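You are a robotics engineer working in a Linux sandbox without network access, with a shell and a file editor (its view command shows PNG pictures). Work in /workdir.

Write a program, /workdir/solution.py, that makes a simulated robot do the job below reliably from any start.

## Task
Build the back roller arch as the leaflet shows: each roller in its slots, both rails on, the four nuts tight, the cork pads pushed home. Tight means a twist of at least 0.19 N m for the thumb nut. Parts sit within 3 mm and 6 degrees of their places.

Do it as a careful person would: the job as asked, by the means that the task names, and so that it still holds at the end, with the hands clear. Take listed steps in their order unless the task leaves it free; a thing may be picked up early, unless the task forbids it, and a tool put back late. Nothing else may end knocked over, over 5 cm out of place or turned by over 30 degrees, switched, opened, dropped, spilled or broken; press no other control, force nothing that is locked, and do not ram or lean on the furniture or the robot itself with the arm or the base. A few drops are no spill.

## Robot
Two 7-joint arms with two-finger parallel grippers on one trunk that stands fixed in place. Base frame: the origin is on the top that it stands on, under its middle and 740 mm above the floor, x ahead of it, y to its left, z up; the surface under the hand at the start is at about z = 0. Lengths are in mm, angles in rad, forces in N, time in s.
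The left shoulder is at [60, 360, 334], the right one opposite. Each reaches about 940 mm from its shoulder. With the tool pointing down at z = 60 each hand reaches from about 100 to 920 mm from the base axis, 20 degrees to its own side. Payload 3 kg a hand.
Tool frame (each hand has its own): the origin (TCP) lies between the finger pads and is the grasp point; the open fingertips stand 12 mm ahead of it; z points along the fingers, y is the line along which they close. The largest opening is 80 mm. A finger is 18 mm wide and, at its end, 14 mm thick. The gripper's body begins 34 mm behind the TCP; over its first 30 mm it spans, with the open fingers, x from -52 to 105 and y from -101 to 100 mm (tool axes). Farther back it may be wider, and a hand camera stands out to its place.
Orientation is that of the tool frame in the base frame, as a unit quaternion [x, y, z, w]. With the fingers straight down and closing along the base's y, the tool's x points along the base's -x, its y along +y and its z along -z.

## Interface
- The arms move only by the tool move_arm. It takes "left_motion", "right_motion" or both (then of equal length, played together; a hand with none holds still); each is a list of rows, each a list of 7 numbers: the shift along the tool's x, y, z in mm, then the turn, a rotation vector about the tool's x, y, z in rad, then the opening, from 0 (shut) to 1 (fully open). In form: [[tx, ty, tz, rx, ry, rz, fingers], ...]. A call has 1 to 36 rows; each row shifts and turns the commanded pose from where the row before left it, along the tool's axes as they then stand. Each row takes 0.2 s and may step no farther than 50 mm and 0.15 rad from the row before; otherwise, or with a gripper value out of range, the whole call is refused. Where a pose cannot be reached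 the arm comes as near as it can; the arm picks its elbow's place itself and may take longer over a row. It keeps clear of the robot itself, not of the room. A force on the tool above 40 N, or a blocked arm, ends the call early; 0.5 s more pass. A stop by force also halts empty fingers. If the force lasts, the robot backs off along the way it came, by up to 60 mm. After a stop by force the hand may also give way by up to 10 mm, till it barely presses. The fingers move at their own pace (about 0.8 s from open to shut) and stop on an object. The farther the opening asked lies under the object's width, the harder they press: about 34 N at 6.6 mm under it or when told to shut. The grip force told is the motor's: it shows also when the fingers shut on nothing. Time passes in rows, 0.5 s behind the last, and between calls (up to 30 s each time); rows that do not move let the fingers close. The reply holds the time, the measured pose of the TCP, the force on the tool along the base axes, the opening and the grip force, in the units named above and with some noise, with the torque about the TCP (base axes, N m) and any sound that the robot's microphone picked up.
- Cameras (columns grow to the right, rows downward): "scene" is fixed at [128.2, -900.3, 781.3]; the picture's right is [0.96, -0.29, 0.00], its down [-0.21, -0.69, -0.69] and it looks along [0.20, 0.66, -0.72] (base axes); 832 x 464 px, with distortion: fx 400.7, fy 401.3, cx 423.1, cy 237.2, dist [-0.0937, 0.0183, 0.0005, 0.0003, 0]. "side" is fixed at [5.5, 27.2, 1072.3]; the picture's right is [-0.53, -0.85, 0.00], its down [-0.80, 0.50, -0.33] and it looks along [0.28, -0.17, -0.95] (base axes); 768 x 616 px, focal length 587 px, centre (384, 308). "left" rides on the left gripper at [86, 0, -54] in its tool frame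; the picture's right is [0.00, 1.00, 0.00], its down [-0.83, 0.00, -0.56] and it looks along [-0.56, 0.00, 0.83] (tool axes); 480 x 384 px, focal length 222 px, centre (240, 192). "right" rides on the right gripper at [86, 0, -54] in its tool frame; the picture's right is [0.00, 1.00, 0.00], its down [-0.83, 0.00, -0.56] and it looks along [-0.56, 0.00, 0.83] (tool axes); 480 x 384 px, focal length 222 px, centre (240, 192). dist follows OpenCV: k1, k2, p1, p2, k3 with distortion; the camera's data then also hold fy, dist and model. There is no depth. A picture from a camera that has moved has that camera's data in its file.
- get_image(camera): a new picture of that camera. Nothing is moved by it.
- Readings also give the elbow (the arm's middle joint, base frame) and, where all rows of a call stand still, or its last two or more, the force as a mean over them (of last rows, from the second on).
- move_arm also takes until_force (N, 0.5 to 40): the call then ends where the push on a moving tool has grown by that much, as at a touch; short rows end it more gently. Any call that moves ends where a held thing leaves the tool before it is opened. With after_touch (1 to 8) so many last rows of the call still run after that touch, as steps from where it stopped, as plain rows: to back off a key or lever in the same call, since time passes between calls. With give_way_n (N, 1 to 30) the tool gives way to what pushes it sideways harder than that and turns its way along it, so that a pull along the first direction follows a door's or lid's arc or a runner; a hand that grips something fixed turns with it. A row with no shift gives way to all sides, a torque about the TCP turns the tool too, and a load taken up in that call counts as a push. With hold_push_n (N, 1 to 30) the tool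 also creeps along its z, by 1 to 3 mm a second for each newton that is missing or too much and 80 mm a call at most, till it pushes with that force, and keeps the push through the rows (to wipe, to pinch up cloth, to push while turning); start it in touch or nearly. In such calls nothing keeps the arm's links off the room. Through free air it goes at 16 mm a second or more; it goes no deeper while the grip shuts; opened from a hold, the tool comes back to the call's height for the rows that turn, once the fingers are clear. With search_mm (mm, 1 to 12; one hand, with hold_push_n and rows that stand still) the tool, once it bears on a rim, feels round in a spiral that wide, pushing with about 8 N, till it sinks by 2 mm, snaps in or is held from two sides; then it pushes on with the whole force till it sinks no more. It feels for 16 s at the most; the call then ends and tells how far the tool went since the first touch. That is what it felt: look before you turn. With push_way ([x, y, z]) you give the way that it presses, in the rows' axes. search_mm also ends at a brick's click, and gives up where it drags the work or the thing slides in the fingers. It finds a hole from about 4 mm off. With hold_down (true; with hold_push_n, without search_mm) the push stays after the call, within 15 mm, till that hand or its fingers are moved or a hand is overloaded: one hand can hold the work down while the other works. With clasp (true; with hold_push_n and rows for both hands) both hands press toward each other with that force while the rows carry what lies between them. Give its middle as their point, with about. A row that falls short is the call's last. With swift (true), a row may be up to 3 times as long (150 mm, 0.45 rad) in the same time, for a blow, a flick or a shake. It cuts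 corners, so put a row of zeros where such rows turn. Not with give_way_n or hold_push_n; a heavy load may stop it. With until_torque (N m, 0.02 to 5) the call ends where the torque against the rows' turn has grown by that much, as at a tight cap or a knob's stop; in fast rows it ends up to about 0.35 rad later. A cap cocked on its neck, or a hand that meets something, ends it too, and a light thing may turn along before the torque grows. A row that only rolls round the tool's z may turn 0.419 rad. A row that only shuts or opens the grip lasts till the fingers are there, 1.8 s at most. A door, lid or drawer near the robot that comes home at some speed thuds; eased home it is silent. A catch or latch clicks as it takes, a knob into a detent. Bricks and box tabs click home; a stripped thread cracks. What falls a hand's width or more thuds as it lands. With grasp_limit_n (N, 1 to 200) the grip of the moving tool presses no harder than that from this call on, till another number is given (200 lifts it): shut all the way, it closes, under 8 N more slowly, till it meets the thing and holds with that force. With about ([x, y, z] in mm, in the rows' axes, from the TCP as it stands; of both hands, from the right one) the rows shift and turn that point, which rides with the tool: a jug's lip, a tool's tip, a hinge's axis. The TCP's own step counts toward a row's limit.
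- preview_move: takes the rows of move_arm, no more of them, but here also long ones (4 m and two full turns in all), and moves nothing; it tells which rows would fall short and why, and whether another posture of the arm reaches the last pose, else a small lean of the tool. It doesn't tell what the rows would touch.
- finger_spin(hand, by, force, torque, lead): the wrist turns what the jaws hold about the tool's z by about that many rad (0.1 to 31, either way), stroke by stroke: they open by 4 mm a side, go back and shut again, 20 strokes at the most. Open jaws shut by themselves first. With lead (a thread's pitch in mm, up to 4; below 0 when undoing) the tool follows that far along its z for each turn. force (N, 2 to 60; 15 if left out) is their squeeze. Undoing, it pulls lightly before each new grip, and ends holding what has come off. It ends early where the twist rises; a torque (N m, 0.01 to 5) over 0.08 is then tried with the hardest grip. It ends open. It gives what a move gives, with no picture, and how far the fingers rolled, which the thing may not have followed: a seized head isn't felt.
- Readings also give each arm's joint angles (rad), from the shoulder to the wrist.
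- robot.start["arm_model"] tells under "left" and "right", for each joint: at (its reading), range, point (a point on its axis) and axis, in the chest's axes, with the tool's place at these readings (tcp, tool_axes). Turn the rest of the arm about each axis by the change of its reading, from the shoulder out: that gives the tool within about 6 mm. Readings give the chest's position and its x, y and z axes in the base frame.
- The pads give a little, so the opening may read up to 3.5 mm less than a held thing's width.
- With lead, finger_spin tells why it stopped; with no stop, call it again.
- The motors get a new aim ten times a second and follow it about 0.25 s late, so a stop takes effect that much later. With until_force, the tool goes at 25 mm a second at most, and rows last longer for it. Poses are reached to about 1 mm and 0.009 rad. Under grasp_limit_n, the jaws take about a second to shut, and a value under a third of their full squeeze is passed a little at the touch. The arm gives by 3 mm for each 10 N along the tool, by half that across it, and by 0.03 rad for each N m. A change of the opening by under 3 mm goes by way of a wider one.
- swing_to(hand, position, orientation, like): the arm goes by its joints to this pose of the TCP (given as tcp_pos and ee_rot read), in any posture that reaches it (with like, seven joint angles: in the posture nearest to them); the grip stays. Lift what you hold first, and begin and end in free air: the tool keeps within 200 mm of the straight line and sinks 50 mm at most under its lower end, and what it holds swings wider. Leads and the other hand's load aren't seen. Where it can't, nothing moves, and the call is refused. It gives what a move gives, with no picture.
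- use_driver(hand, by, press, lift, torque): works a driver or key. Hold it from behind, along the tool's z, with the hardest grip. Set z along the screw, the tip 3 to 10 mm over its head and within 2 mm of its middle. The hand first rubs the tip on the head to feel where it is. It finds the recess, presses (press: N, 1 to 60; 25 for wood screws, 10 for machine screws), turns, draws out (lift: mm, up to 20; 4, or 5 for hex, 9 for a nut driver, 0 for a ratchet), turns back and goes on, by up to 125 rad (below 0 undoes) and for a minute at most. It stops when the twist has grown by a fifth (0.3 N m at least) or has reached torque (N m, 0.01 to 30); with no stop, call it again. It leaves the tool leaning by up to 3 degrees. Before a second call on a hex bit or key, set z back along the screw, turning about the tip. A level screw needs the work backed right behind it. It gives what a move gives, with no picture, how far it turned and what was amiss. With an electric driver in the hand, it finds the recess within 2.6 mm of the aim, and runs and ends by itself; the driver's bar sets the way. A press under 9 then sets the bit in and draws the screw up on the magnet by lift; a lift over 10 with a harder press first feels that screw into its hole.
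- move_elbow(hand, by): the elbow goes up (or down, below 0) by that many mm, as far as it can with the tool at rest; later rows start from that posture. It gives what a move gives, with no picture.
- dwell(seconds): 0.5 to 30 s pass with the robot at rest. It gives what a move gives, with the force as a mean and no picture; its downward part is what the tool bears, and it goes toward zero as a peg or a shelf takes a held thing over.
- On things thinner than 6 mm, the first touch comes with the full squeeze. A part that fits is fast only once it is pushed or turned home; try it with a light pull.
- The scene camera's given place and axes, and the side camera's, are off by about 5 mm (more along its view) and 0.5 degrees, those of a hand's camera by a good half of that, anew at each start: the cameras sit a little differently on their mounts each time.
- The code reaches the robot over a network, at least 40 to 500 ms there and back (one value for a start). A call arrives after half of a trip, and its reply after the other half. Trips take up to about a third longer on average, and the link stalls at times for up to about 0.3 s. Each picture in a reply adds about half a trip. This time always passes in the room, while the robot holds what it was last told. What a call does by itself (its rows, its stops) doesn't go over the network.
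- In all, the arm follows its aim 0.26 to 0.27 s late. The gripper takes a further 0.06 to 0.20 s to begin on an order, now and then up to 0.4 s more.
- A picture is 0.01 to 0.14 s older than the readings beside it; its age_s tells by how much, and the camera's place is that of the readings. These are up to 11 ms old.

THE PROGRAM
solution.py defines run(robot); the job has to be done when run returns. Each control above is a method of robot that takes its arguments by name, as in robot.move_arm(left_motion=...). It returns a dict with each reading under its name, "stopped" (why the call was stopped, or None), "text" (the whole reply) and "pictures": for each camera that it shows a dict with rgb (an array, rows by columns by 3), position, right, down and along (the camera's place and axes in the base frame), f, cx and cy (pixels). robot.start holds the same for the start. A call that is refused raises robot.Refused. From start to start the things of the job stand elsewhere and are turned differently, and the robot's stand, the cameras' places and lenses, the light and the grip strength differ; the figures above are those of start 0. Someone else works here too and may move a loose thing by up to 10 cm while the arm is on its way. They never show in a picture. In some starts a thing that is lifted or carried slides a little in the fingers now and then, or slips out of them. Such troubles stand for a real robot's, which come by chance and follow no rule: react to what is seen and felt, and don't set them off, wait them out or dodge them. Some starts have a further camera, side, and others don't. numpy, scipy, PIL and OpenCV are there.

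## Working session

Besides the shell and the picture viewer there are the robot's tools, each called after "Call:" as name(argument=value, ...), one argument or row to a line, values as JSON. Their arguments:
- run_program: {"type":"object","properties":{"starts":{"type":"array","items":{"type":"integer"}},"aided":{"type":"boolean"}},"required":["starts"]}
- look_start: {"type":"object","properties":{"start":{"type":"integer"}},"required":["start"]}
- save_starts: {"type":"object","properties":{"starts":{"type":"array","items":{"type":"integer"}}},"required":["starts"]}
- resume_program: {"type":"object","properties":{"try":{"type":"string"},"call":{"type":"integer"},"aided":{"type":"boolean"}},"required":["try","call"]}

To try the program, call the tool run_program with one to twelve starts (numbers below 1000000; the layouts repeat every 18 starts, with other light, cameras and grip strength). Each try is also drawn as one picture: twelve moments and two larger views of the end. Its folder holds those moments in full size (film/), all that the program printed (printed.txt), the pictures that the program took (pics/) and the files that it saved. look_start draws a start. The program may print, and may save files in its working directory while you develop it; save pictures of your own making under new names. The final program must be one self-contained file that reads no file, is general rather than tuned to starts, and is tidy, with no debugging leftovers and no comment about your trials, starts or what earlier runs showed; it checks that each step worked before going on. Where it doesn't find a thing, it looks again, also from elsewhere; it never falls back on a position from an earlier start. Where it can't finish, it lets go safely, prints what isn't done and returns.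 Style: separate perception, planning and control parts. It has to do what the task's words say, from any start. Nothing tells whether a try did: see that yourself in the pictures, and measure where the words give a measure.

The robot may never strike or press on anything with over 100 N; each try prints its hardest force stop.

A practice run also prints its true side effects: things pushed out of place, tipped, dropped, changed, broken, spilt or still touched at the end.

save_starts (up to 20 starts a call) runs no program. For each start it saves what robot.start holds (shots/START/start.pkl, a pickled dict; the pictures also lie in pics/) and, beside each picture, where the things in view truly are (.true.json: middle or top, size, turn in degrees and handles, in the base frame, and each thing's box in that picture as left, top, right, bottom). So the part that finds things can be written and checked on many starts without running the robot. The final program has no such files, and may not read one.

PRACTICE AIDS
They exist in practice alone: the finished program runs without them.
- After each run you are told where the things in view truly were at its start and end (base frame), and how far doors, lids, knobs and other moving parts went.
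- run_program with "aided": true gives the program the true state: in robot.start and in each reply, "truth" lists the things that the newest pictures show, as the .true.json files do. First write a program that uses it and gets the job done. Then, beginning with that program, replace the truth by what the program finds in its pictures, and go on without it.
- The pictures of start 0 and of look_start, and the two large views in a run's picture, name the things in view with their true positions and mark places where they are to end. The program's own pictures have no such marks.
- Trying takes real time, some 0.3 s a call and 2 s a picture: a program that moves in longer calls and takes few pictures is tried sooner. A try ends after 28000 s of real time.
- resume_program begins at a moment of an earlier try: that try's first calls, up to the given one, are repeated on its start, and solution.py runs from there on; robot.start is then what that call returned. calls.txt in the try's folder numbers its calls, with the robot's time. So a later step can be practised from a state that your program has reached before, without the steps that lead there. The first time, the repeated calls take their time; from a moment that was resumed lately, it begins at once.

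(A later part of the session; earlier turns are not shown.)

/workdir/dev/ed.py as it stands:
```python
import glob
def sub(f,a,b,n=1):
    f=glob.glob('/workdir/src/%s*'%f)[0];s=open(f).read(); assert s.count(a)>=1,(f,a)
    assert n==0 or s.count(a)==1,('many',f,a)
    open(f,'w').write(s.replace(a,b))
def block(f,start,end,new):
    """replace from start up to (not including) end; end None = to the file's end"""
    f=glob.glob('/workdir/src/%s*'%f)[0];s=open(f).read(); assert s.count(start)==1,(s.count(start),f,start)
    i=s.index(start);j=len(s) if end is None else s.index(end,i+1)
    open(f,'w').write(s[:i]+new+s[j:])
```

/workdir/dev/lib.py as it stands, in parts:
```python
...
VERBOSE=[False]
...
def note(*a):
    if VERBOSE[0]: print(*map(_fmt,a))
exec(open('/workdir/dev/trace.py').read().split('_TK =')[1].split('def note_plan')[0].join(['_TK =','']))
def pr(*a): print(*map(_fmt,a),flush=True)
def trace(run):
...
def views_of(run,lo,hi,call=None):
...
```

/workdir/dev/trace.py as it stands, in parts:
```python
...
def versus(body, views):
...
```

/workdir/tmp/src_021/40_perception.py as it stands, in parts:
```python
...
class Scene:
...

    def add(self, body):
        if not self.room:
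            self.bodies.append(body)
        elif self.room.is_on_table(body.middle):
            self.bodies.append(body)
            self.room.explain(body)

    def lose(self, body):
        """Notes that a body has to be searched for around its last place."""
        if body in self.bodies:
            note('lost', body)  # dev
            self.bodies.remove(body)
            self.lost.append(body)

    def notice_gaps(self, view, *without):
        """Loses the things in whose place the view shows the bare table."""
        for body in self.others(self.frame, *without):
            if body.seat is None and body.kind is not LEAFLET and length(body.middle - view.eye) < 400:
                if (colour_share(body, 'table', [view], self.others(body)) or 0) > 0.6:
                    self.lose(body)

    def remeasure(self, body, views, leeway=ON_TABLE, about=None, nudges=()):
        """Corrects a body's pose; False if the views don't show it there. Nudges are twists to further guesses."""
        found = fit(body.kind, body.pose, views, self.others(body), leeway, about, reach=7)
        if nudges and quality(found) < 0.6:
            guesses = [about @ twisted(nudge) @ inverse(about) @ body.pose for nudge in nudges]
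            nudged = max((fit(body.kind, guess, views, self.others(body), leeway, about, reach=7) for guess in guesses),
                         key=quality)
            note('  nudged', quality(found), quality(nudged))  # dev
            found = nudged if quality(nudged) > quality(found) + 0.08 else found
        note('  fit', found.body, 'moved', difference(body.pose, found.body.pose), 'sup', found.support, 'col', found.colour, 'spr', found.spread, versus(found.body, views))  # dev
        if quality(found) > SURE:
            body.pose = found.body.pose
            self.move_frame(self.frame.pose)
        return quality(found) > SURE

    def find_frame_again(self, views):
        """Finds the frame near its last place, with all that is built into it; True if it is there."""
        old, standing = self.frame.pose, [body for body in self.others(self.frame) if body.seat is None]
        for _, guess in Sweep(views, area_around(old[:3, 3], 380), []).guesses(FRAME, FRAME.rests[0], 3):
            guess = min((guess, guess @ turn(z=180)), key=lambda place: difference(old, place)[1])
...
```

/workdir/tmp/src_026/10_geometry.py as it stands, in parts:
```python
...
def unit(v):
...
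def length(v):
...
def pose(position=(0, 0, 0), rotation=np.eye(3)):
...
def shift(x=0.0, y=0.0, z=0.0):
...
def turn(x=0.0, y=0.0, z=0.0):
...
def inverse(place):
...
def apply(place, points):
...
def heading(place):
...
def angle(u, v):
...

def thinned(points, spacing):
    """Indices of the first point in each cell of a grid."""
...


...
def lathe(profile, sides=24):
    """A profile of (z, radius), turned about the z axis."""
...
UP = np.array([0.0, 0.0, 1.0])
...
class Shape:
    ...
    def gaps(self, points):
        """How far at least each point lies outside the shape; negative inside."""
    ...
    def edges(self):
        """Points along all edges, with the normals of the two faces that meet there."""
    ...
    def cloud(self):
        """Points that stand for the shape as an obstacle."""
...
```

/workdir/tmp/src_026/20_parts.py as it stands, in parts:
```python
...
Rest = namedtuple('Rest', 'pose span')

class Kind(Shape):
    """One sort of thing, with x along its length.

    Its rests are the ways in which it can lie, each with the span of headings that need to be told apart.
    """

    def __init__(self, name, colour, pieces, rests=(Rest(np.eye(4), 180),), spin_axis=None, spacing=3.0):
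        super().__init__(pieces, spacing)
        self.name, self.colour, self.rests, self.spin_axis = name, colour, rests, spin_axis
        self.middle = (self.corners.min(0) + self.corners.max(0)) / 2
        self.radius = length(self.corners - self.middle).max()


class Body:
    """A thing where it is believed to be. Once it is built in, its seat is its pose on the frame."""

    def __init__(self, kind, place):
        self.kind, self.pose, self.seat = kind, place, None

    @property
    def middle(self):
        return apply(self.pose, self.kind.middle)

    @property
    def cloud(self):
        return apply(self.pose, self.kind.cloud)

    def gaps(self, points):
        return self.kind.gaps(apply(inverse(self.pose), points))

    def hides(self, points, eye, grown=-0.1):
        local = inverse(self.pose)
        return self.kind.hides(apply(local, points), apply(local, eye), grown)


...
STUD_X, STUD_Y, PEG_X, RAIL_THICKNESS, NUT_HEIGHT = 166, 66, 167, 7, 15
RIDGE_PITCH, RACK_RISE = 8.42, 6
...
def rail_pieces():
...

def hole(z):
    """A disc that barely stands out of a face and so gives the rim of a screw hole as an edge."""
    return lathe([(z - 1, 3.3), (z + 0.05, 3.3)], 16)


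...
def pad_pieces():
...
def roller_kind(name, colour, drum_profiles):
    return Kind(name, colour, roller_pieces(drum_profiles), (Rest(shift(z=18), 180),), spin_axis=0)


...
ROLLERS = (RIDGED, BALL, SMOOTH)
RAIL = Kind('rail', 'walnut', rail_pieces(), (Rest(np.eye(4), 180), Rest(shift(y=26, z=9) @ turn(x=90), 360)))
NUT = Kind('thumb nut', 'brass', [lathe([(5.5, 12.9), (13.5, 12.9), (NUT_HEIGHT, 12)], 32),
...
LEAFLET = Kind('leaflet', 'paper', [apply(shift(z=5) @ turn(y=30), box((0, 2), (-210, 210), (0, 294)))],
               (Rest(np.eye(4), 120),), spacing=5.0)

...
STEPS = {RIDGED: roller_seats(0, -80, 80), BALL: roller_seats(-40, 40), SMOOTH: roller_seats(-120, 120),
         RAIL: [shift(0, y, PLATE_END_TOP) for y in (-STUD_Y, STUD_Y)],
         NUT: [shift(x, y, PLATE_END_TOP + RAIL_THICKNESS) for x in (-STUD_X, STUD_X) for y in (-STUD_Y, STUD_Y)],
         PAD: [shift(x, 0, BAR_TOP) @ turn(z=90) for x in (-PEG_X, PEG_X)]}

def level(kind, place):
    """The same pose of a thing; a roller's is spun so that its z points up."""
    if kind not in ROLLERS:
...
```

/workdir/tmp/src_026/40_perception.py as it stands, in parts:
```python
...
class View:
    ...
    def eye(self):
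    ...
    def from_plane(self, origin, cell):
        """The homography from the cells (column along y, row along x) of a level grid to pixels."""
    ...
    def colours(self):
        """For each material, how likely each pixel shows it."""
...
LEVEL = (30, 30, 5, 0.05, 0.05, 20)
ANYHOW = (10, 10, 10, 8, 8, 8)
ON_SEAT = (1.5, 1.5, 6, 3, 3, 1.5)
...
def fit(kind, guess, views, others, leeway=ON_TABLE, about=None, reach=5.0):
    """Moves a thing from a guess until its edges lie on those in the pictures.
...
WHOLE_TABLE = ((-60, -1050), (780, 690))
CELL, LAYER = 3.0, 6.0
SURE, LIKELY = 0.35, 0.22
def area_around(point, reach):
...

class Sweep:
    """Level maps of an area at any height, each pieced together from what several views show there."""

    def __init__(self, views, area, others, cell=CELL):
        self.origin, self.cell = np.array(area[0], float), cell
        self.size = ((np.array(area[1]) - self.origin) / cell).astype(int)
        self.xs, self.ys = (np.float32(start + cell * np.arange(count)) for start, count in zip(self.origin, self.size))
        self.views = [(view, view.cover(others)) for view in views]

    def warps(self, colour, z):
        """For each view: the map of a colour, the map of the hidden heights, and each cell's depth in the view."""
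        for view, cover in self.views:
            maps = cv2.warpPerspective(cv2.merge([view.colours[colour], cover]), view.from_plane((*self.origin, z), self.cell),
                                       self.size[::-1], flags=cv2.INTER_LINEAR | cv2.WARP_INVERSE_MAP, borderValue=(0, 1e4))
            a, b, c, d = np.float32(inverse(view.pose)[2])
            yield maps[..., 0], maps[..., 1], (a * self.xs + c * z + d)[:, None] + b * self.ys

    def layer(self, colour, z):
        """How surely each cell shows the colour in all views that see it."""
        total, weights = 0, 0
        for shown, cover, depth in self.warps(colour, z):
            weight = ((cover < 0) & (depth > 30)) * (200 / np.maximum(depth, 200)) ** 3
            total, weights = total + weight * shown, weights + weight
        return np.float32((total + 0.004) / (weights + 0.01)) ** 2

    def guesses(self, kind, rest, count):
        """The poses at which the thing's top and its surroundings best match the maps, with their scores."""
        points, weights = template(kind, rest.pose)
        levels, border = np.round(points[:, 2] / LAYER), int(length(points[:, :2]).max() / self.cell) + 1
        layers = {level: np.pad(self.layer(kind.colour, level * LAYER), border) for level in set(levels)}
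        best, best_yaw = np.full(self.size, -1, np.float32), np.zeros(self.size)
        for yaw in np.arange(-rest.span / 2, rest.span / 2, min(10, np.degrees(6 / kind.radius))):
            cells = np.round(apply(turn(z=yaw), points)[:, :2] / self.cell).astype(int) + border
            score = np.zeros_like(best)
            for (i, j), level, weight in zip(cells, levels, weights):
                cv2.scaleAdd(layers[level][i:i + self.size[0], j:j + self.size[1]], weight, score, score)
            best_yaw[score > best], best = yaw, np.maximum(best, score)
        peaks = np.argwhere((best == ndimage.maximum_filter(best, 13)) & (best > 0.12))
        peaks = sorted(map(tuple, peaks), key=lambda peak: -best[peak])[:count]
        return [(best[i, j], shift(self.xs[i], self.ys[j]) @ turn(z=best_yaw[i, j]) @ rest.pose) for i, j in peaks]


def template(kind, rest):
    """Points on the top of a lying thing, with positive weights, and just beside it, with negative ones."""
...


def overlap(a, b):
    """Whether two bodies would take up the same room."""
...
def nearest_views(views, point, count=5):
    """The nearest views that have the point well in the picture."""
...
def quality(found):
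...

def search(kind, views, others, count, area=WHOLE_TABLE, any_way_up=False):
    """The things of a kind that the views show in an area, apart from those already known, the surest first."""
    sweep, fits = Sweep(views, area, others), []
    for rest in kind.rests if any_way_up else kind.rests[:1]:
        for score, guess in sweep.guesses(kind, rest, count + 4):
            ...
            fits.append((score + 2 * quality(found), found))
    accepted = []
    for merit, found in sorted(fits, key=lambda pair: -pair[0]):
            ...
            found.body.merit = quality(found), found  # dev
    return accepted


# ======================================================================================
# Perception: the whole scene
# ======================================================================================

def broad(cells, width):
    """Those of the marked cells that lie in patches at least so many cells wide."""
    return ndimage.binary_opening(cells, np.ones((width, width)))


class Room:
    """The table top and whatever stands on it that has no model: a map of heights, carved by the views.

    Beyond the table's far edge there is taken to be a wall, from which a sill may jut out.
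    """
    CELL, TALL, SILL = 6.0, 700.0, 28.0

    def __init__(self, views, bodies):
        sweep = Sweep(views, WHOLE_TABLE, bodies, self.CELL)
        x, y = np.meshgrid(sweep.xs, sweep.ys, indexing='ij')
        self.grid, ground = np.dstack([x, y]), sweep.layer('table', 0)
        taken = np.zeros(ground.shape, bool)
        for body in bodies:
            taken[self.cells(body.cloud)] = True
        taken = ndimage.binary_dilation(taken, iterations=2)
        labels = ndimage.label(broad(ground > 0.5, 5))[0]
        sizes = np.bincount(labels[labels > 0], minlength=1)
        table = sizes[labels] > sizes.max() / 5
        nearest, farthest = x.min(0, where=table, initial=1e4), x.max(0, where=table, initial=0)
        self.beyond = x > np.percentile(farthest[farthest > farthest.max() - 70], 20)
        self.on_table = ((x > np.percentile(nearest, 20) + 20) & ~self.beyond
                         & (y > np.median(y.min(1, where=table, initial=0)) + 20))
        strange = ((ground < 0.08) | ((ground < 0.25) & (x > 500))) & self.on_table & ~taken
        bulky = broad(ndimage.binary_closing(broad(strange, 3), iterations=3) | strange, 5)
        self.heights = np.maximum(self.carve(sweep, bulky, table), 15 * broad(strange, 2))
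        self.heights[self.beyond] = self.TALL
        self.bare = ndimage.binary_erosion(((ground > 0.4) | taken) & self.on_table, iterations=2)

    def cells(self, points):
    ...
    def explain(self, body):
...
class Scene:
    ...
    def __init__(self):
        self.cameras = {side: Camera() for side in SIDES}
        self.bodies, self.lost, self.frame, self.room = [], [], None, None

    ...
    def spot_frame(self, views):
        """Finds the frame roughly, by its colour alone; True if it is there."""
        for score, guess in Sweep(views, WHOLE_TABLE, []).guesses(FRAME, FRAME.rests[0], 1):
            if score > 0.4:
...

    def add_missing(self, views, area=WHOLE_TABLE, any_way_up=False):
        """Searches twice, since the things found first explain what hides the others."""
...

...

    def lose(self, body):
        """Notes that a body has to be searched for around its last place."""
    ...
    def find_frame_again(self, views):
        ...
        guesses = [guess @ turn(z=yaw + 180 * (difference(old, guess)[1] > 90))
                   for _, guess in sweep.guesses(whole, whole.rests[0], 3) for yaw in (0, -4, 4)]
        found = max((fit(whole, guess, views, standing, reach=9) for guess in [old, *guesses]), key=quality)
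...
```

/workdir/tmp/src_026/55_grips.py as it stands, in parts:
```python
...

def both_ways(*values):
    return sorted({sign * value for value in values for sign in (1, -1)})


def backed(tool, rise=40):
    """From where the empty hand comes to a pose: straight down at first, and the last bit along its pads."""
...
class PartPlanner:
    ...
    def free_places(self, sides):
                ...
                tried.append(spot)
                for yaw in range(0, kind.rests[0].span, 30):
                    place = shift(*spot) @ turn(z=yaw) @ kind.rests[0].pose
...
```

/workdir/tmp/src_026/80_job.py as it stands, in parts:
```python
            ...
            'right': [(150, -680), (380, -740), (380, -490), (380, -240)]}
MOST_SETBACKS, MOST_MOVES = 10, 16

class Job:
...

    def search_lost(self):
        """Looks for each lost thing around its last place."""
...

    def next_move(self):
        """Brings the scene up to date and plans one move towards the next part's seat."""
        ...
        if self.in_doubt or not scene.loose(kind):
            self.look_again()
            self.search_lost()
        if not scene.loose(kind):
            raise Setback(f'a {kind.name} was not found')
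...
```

```bash
cd /workdir; cat > tmp/e1.py <<'E'
import sys; sys.path.insert(0,'/workdir/dev')
from ed import *
# ---------- models
block('20','class Kind(Shape):','class Body:','''class Kind(Shape):
    """One sort of thing, with x along its length and z upwards.

    Its span is the range of headings that need to be told apart, its rolls are the turns about x after a fall.
    """

    def __init__(self, name, colour, pieces, rest=np.eye(4), span=180, rolls=(0,), spin_axis=None, spacing=3.0):
        super().__init__(pieces, spacing)
        self.name, self.colour, self.rest, self.rolls, self.spin_axis = name, colour, Rest(rest, span), rolls, spin_axis
        self.middle = (self.corners.min(0) + self.corners.max(0)) / 2
        self.radius = length(self.corners - self.middle).max()

    def lying(self, place):
        """The pose with the same rotation in which the thing touches the table, its middle over the origin."""
        return shift(*-apply(place, self.middle)[:2], -apply(place, self.corners)[:, 2].min()) @ place

    def levelled(self, place):
        """The same pose; a round thing is spun so that one of its other axes lies level."""
        if self.spin_axis is None:
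            return place
        axis = place[:3, self.spin_axis]
        across = unit(np.cross(UP + (1e-6, 0, 0), axis))
        return pose(place[:3, 3], np.roll([axis, across, np.cross(axis, across)], self.spin_axis, axis=0).T)

    def settled(self, place):
        """The nearest pose in which the thing lies on the bare table."""
        place = self.levelled(place)
        roll = min(both_ways(*self.rolls), key=lambda roll: angle(turn(x=roll)[2, :3], place[2, :3]))
        return shift(*apply(place, self.middle)[:2]) @ turn(z=heading(place)) @ self.lying(turn(x=roll))


''')
sub('20','''def hole(z):
    """A disc that barely stands out of a face and so gives the rim of a screw hole as an edge."""
    return lathe([(z - 1, 3.3), (z + 0.05, 3.3)], 16)''','''def hole(depth):
    """A plug that barely stands out of two faces and so gives the rims of a screw hole as edges."""
    return lathe([(-0.05, 3.3), (depth + 0.05, 3.3)], 16)''')
sub('20',"(Rest(shift(z=18), 180),), spin_axis=0)","rest=shift(z=18), spin_axis=0)")
block('20',"RAIL = Kind(","RACKS = ",'''RAIL = Kind('rail', 'walnut', rail_pieces(), rolls=(0, 90, 180))
NUT = Kind('thumb nut', 'brass', [lathe([(5.3, 12.9), (13.5, 12.9), (NUT_HEIGHT, 12)], 32),
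                                  lathe([(0, 8), (6, 8)], 16), hole(NUT_HEIGHT)],
           span=1, rolls=(0, 45, 90, 180), spin_axis=2)
PAD = Kind('cork pad', 'wood', pad_pieces(), rolls=(0, 90, 180))
''')
sub('20',"(Rest(np.eye(4), 120),), spacing=5.0)","span=120, spacing=5.0)")
block('20','\ndef level(kind, place):',None,'')
sub('55','''def both_ways(*values):
    return sorted({sign * value for value in values for sign in (1, -1)})


''','')
sub('10','''def thinned(''','''def both_ways(*values):
    return sorted({sign * value for value in values for sign in (1, -1)})


def thinned(''')
# ---------- perception
sub('40',"ANYHOW = (10, 10, 10, 8, 8, 8)","ANYHOW = (10, 10, 10, 20, 20, 20)")
block('40','class Sweep:','def template(','''class Sweep:
    """Level maps of an area at any height, each pieced together from what several views show there.

    Where a view shows one of the others it tells nothing, unless that is among those beneath and lower than the map.
    """

    def __init__(self, views, area, others, cell=CELL, beneath=()):
        self.origin, self.cell, self.layers = np.array(area[0], float), cell, {}
        self.size = np.maximum((np.array(area[1]) - self.origin) / cell, 1).astype(int)
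        self.xs, self.ys = (np.float32(start + cell * np.arange(count)) for start, count in zip(self.origin, self.size))
        self.views = [(view, view.cover([body for body in others if body not in beneath])) for view in views]
        self.stacked = bool(beneath)
        if self.stacked:
            self.views = [(view, np.where(cover < 0, view.cover(beneath), np.float32(1e4))) for view, cover in self.views]

    def warps(self, colour, z):
        """For each view: the map of a colour, the map of the hidden heights, and each cell's depth in the view."""
        for view, cover in self.views:
            maps = cv2.warpPerspective(cv2.merge([view.colours[colour], cover]),
                                       view.from_plane((*self.origin, z), self.cell), self.size[::-1],
                                       flags=cv2.INTER_LINEAR | cv2.WARP_INVERSE_MAP, borderValue=(0, 1e4))
            a, b, c, d = np.float32(inverse(view.pose)[2])
            yield maps[..., 0], maps[..., 1], (a * self.xs + c * z + d)[:, None] + b * self.ys

    def layer(self, colour, z):
        """How surely each cell shows the colour in all views that see it."""
        if (colour, z) not in self.layers:
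            total, weights = 0, 0
            for shown, cover, depth in self.warps(colour, z):
                weight = ((cover < z * self.stacked) & (depth > 30)) * (200 / np.maximum(depth, 200)) ** 3
                total, weights = total + weight * shown, weights + weight
            self.layers[colour, z] = np.float32((total + 0.004) / (weights + 0.01)) ** 2
        return self.layers[colour, z]

    def guesses(self, kind, rest, count, rises=(0,)):
        """The poses at which the thing's top and its surroundings best match the maps, with their scores.

        There are so many at most for each of the rises, by which the thing may lie higher than its rest.
        """
        points, weights = template(kind, rest.pose)
        levels, border = np.round(points[:, 2] / LAYER), int(length(points[:, :2]).max() / self.cell) + 1
        layers = {level: np.dstack([np.pad(self.layer(kind.colour, level * LAYER + rise), border) for rise in rises])
                  for level in set(levels)}
        best = np.full((*self.size, len(rises)), -1, np.float32)
        best_yaw = np.zeros_like(best)
        for yaw in np.arange(-rest.span / 2, rest.span / 2, min(10, np.degrees(2 * self.cell / kind.radius))):
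            cells = np.round(apply(turn(z=yaw), points)[:, :2] / self.cell).astype(int) + border
            score = np.zeros_like(best)
            for (i, j), level, weight in zip(cells, levels, weights):
                cv2.scaleAdd(layers[level][i:i + self.size[0], j:j + self.size[1]], weight, score, score)
            best_yaw[score > best], best = yaw, np.maximum(best, score)
        peaks = np.argwhere((best == ndimage.maximum_filter(best, (13, 13, 1))) & (best > 0.12))
        peaks = sorted(map(tuple, peaks), key=lambda peak: -best[peak])
        return [(best[i, j, k], shift(self.xs[i], self.ys[j], rise) @ turn(z=best_yaw[i, j, k]) @ rest.pose)
                for k, rise in enumerate(rises) for i, j, _ in [peak for peak in peaks if peak[2] == k][:count]]


''')
block('40','def search(kind','    accepted = []','''def search(kind, views, others, count, area):
    """The upright things of a kind that the views show in an area, apart from those known, the surest first."""
    fits = []
    for score, guess in Sweep(views, area, others).guesses(kind, kind.rest, count + 4):
        found = fit_lying(kind, guess, nearest_views(views, guess[:3, 3]), others)
        note('   cand', found.body, 'score', score, 'sup', found.support, 'col', found.colour, 'spr', found.spread)  # dev
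        fits.append((score + 2 * quality(found), found))
''')
sub('40','''    return accepted

''','''    return accepted


def is_borne(body, others, slack):
    """Whether a body lies on the table or on one of the others."""
    points = apply(body.pose, body.kind.sparse)
    return points[:, 2].min() < slack or any(
        length(body.middle - other.middle) < body.kind.radius + other.kind.radius and other.gaps(points).min() < slack
        for other in others)


def stray_guesses(kind, views, others, area, step, count):
    """For each way up, scored poses in which a fallen part may lie, the best first.

    It may lie on the table or on other things, level or aslant; heights are tried at this step.
    """
    sweep = Sweep(views, area, others, np.clip(kind.radius / 12, CELL, 2 * CELL),
                  [other for other in others if other.kind.colour != kind.colour])
    slopes = np.arange(0, min(70, 0.75 * kind.radius) if kind is not NUT else 1, step) / kind.radius
    for roll in kind.rolls:
        guesses = []
        for tilt in both_ways(*np.degrees(np.arcsin(slopes))):
            rest = Rest(kind.lying(turn(y=tilt) @ turn(x=roll)), 360 if roll % 180 else kind.rest.span)
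            guesses += sweep.guesses(kind, rest, count, range(0, 90, step))
        yield sorted([(score, guess) for score, guess in guesses if is_borne(Body(kind, guess), others, step)],
                     key=lambda pair: -pair[0])


def fit_stray(kind, views, others, spot):
    """The best fit of a part that lies near a spot in any way, or None."""
    def is_possible(found):
        return (found.colour and found.body.cloud[:, 2].min() > -4 and is_borne(found.body, others, 5)
                and not any(overlap(found.body, other) for other in others))

    def best_fits(guesses, reach):
        fits = [fit(kind, guess, views, others, ANYHOW, reach=reach) for guess in guesses]
        return sorted(filter(is_possible, fits), key=quality, reverse=True)

    starts = []
    for roll, guesses in zip(kind.rolls, stray_guesses(kind, views, others, area_around(spot, 40 + kind.radius / 2), 12, 1)):
        yaws = range(0, 360, 45 if kind is NUT else 180) if roll % 180 and kind is not RAIL else (0,)
        for _, guess in guesses[:max(2, 8 // len(yaws))]:
            middle = Body(kind, guess).middle
            starts += [shift(*middle) @ turn(z=yaw) @ shift(*-middle) @ guess for yaw in yaws]
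    about = shift(*kind.middle)
    nudges = [about @ turn(x=roll) @ inverse(about) for roll in ((0,) if kind in ROLLERS else both_ways(0, 25))]
    nudges += [shift(x) for x in both_ways(RIDGE_PITCH) if kind is not NUT]
    fits = best_fits([kind.levelled(found.body.pose) @ nudge for found in best_fits(starts, 9)[:4] for nudge in nudges], 6)
    for found in fits[:4]: note('   cand', found.body, 'sup', found.support, 'col', found.colour, 'spr', found.spread)  # dev
    if not fits:
        return None
    place = fits[0].body.pose = kind.levelled(fits[0].body.pose)
    if length(apply(kind.settled(place), kind.corners) - apply(place, kind.corners)).max() < 3:
        return fit(kind, kind.settled(place), views, others)
    return fits[0]

''')
sub('40',"FRAME.rests[0]","FRAME.rest")
sub('40',"whole.rests[0]","whole.rest")
sub('40',"self.bodies, self.lost, self.frame, self.room = [], [], None, None","self.bodies, self.lost, self.false_traces, self.frame, self.room = [], [], [], None, None")
block('40','    def add_missing(','    def lose(','''    def add(self, body):
        self.bodies.append(body)
        self.room.explain(body)

    def add_upright(self, kind, views, area=WHOLE_TABLE):
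        """Adds the missing things of a kind that stand on the table the right way up."""
        for body in search(kind, views, self.bodies, self.missing(kind), area):
            if self.missing(kind) and self.room.is_on_table(body.middle):
                note('found', body, body.merit[0], body.merit[1].spread, versus(body, views))  # dev
                self.add(body)

    def traces(self, kind, views, area):
        """A few points at which a missing part may lie, the likeliest first."""
        ranked, spots = [], []
        for score, guess in itertools.chain(*stray_guesses(kind, views, self.bodies, area, 24, 6)):
            spot = Body(kind, guess).middle
            if self.room.is_on_table(spot):
                ranked.append((score - 0.25 * sum(length(spot - old) < 50 for old in self.false_traces), spot))
        for score, spot in sorted(ranked, key=lambda pair: -pair[0]):
            if score > 0.1 and all(length((spot - other)[:2]) > 40 + kind.radius / 2 for other in spots):
                note('  trace', kind.name, spot, score)  # dev
                spots.append(spot)
        return spots[:2]

    def add_stray(self, kind, views, spot):
        """Adds a part that lies near a spot in any way; False if there is none."""
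        found = fit_stray(kind, views, self.bodies, spot)
        if found: note('stray', found.body, 'tilt', angle(found.body.pose[:3, 2], UP), quality(found), found.spread, versus(found.body, views))  # dev
        if found and quality(found) > SURE and found.spread < 2:
            self.add(found.body)
            return True
        self.false_traces.append(spot)
        return False

    def map_all(self, views):
        """Finds the table, the things on it, and what is left over then.

        It searches twice, since the things found first explain what hides the others.
        """
        self.room = Room(views, self.bodies)
        for kind in filter(self.missing, 2 * list(self.COUNTS)):
            self.add_upright(kind, views)
        self.room = Room(views, self.bodies)

''')
# ---------- job
block('80','    def search_lost(','    def next_move(','''    def find(self, kind, views, area=WHOLE_TABLE):
        """Searches the views for a missing thing; True if it is found. A part is then looked at from close by."""
        missing = self.scene.missing(kind)
        if views and kind not in STEPS:
            self.scene.add_upright(kind, views, area)
        elif views:
            for spot in self.scene.traces(kind, views, area):
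                close = self.rig.look_around(spot, 3 * [150 + kind.radius], slants=(25, 45))
                if self.scene.add_stray(kind, close + nearest_views(views, spot, 2), spot):
                    break
        return self.scene.missing(kind) < missing

    def search_lost(self):
        """Looks for each lost thing around its last place."""
        while self.scene.lost:
            body, views = self.scene.lost.pop(), []
            spot = body.middle * (1, 1, 0)
            for distances in ((260, 260), (340, 340)) if self.scene.missing(body.kind) else ():
                views = self.rig.look_around(spot, distances, views)
                if self.find(body.kind, views, area_around(spot, 200 + body.kind.radius)):
                    break
            else:
                self.in_doubt |= self.scene.missing(body.kind) > 0

    def look_again(self):
        """Goes over the whole table once more, from other viewpoints, for all that may have moved."""
        scene = self.scene
        views = self.sweep_table(self.rig.random.uniform(-90, 90, 2), 340)
        if not scene.remeasure(scene.frame, views):
            scene.find_frame_again(views)
        for body in scene.others(scene.frame):
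            near = nearest_views(views, body.middle)
            if body.seat is None and near and not scene.remeasure(body, near):
                scene.lose(body)
            elif body.seat is None and any(other.kind is body.kind and overlap(body, other) for other in scene.others(body)):
                scene.lose(body)
        for kind in scene.COUNTS:
            while scene.missing(kind) and self.find(kind, views):
                pass
        self.search_lost()
        self.in_doubt = False

''')
sub('80','''            self.look_again()
            self.search_lost()
''','''            self.look_again()
''')
sub('80',"MOST_SETBACKS, MOST_MOVES = 10, 16","MOST_SETBACKS, MOST_MOVES = 12, 30")
sub('55',"kind.rests[0]","kind.rest",0)
E
python3 tmp/e1.py; grep -n "rests\|add_missing" src/* | head
cat > dev/t47.py <<'E'
from lib import *
VERBOSE[0]=True
for run,lo,hi,c in (('026_start82',526,531,525),('026_start91',783,793,790),('026_start94',639,645,638),('026_start81',535,548,540),('026_start81',505,510,504)):
    S,V,a=views_of(run,lo,hi,c)
    ts=[t for v in V for t in v.truth or [] if t['name']=='thumb nut']
    t=max(ts,key=lambda t:(t.get('tilt',0)>20,-length(np.array(t['centre'])-V[0].eye)));c=np.array(t['centre'])
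    S.bodies=[b for b in S.bodies if b.kind is not NUT or b.seat is not None or min(length(b.middle-u['centre']) for u in ts if u.get('tilt',0)<20 or len(ts)<=len(V))<3]
    pr(run,c,t['tilt'],len(V));t0=time.time()
    sp=S.traces(NUT,V,area_around(c,215));t1=time.time()
    S.add_stray(NUT,V,sp[0]);pr('time',t1-t0,time.time()-t1)
E
cd dev; python3 t47.py
```

```text
026_start82 [ 428. -376.   11.] 45 2
  trace thumb nut [ 426.  -378.    12.9] 0.85
  trace thumb nut [ 333.  -255.    60.9] 0.29
  trace thumb nut [ 297.  -288.    84.9] 0.17
  trace thumb nut [ 375.  -414.    12.9] 0.15
  trace thumb nut [ 330.  -588.    12.9] 0.14
  trace thumb nut [ 405.  -585.    60.9] 0.13
   cand thumb nut<423.4 -374.6 5.3|78.4 -7.8 43.3> sup 0.73 col 0.96 spr 0.39
   cand thumb nut<423.4 -374.6 5.3|78.4 -7.7 43.3> sup 0.72 col 0.96 spr 0.39
   cand thumb nut<423.1 -374.8 5.3|76.4 -4.2 44.5> sup 0.70 col 0.97 spr 0.38
   cand thumb nut<423.1 -374.8 5.4|73.3 -1.3 44.6> sup 0.67 col 0.97 spr 0.41
stray thumb nut<423.0 -374.9 5.7|72.2 0.0 45.0> tilt 45.00 0.70 0.17 ERR [ 0.  -0.5 -0. ] yaw 0.0 tilt 45
time 0.20 0.51
026_start91 [ 157. -263.   13.] 90 3
  trace thumb nut [ 155.  -262.    12.9] 0.78
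  trace thumb nut [ 299.  -205.    84.9] 0.22
  trace thumb nut [272.  -58.   84.9] 0.16
  trace thumb nut [ 362.  -130.    84.9] 0.15
  trace thumb nut [ 29.  -58.   12.9] 0.15
  trace thumb nut [ 347.   -211.     82.96] 0.14
  trace thumb nut [ 356.   -337.     58.96] 0.14
  trace thumb nut [ 356.   -418.     34.96] 0.13
  trace thumb nut [ 359.   -469.     10.96] 0.13
  trace thumb nut [ 362.  -259.    36.9] 0.13
  trace thumb nut [ 227.   -403.     10.96] 0.12
  trace thumb nut [ 227.   -469.     10.96] 0.12
   cand thumb nut<147.7 -254.4 13.4|45.7 -0.7 89.3> sup 0.65 col 0.74 spr 0.53
   cand thumb nut<162.2 -268.3 13.5|-133.6 0.4 90.1> sup 0.63 col 0.91 spr 0.50
   cand thumb nut<161.1 -268.1 12.9|-137.0 7.4 85.8> sup 0.60 col 0.91 spr 0.56
   cand thumb nut<161.5 -268.0 13.0|-135.0 -0.2 86.4> sup 0.59 col 0.91 spr 0.53
stray thumb nut<147.4 -254.5 12.9|46.0 -0.0 90.0> tilt 90.00 0.65 0.27 ERR [-4.2  3.3 -0.1] yaw 0.0 tilt 90
time 0.24 0.74
026_start94 [ 190. -123.    8.] 180 2
  trace thumb nut [ 191.   -125.      7.55] 0.90
  trace thumb nut [ 359.  -128.    84.9] 0.26
  trace thumb nut [ 389.   -326.     34.96] 0.15
  trace thumb nut [ 395.  -269.    36.9] 0.14
  trace thumb nut [ 389.   -221.     58.96] 0.14
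  trace thumb nut [ 227.   -329.     10.96] 0.13
   cand thumb nut<190.0 -123.1 14.4|6.3 0.8 -0.3> sup 0.66 col 0.93 spr 0.65
   cand thumb nut<197.4 -121.6 8.0|-65.7 9.6 53.2> sup 0.40 col 0.93 spr 0.77
   cand thumb nut<198.6 -121.2 14.7|-59.1 2.5 73.0> sup 0.37 col 0.86 spr 0.71
   cand thumb nut<199.1 -127.1 10.9|-113.1 3.2 96.9> sup 0.35 col 0.95 spr 0.91
stray thumb nut<190.1 -123.2 15.0|117.6 0.0 0.0> tilt 180.00 0.71 0.14 ERR [ 0.1 -0.2 -0.5] yaw 0.0 tilt 180
time 0.20 0.54
026_start81 [ 405. -327.   38.] 153 4
  trace thumb nut [ 403.  -329.    36.9] 0.79
  trace thumb nut [ 370.  -200.    84.9] 0.19
  trace thumb nut [ 607.  -479.    12.9] 0.14
  trace thumb nut [ 364.  -395.    12.9] 0.14
  trace thumb nut [ 196.  -335.    12.9] 0.14
  trace thumb nut [ 202.   -446.     34.96] 0.14
  trace thumb nut [ 451.   -128.     79.55] 0.14
  trace thumb nut [ 358.   -527.     10.96] 0.13
  trace thumb nut [ 199.   -128.     10.96] 0.13
  trace thumb nut [ 340.   -275.     10.96] 0.12
  trace thumb nut [ 256.   -212.     82.96] 0.12
  trace thumb nut [ 400.  -134.    84.9] 0.12
   cand thumb nut<408.5 -327.0 45.3|76.1 0.7 28.6> sup 0.53 col 0.82 spr 0.27
   cand thumb nut<408.5 -327.0 45.5|76.1 1.3 27.1> sup 0.51 col 0.82 spr 0.27
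   cand thumb nut<408.5 -327.0 45.6|74.5 1.8 26.5> sup 0.51 col 0.83 spr 0.26
   cand thumb nut<399.4 -323.4 29.8|67.8 -4.9 36.5> sup 0.34 col 0.86 spr 0.38
stray thumb nut<408.5 -327.0 45.3|77.4 0.0 28.6> tilt 151.38 0.53 0.27 ERR [0.  0.8 0.7] yaw 0.0 tilt 153
time 0.30 1.61
026_start81 [ 420. -440.   11.] 45 2
  trace thumb nut [ 418.  -442.    12.9] 0.86
  trace thumb nut [ 388.  -262.    84.9] 0.23
  trace thumb nut [ 364.  -394.    12.9] 0.16
  trace thumb nut [ 583.   -448.     10.96] 0.15
  trace thumb nut [ 211.  -442.    60.9] 0.14
  trace thumb nut [ 331.   -262.     82.96] 0.13
  trace thumb nut [ 229.  -388.    12.9] 0.13
   cand thumb nut<418.8 -434.0 6.3|14.8 -3.9 49.9> sup 0.65 col 0.87 spr 0.75
   cand thumb nut<418.8 -434.0 6.2|15.4 -4.7 49.9> sup 0.64 col 0.86 spr 0.76
   cand thumb nut<418.8 -434.0 6.1|-4.6 18.0 47.3> sup 0.63 col 0.88 spr 0.75
   cand thumb nut<419.4 -434.6 5.0|13.8 -7.1 38.9> sup 0.50 col 0.86 spr 0.80
stray thumb nut<418.1 -434.9 5.7|18.1 0.0 45.0> tilt 45.00 0.54 0.18 ERR [-0.2  0.  -0. ] yaw 0.0 tilt 45
time 0.19 0.51
```

```bash
cd /workdir/dev; cat > t48.py <<'E'
from lib import *
T=trace(sys.argv[1]);last=None;tt=0
for i,(n,k,r) in enumerate(T):
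    if isinstance(r,dict):
        tt=r.get('t',tt)
        for t in r.get('truth') or []:
            if t['name']==sys.argv[2] and t.get('tilt',0)>20 and int(sys.argv[3])<=i<=int(sys.argv[4]) and (last!=t['centre'] or i%10==0):
                last=t['centre'];print(i,'%.0f'%tt,[int(x) for x in t['centre']],t['yaw'],t['tilt'],end=' | ')
E
python3 t48.py 026_start91 'thumb nut' 720 1000 | cut -c1-3000
```

```text
721 1338 [152, -269, 13] 8.0 90 | 730 1353 [152, -269, 13] 8.0 90 | 740 1372 [152, -269, 13] 8.0 90 | 750 1385 [152, -269, 13] 8.0 90 | 760 1402 [152, -269, 13] 8.0 90 | 770 1423 [152, -269, 13] 8.0 90 | 779 1437 [149, -272, 13] 52.0 91 | 780 1439 [157, -263, 13] 47.0 90 | 790 1456 [157, -263, 13] 47.0 90 | 800 1475 [157, -263, 13] 47.0 90 | 810 1487 [157, -263, 13] 47.0 90 | 820 1504 [157, -263, 13] 47.0 90 | 830 1526 [157, -263, 13] 47.0 90 | 840 1552 [157, -263, 13] 47.0 90 | 850 1562 [157, -263, 13] 47.0 90 | 860 1583 [157, -263, 13] 47.0 90 | 870 1605 [157, -263, 13] 47.0 90 | 880 1625 [157, -263, 13] 47.0 90 | 890 1637 [157, -263, 13] 47.0 90 | 900 1651 [157, -263, 13] 47.0 90 | 910 1672 [157, -263, 13] 47.0 90 | 917 1683 [158, -262, 13] 50.0 90 | 918 1685 [157, -263, 62] 50.0 90 | 920 1689 [226, -128, 158] 89.0 90 | 922 1693 [464, 117, 171] 127.0 110 | 923 1695 [464, 116, 171] 127.0 110 | 924 1697 [599, 126, 65] 104.0 90 | 925 1698 [599, 126, 66] 104.0 90 | 929 1702 [600, 125, 53] 105.0 90 | 930 1705 [601, 124, 19] 105.0 90 | 931 1707 [600, 126, 13] 105.0 90 | 933 1710 [601, 124, 13] 105.0 90 | 940 1724 [601, 124, 13] 105.0 90 | 943 1730 [596, 124, 13] 135.0 90 | 950 1743 [596, 124, 13] 135.0 90 | 960 1760 [596, 124, 13] 135.0 90 | 969 1776 [594, 122, 13] 134.0 90 | 970 1778 [594, 122, 13] 134.0 90 | 980 1795 [594, 122, 13] 134.0 90 | 990 1813 [594, 122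, 13] 134.0 90 | 1000 1826 [594, 122, 13] 134.0 90 | 
```

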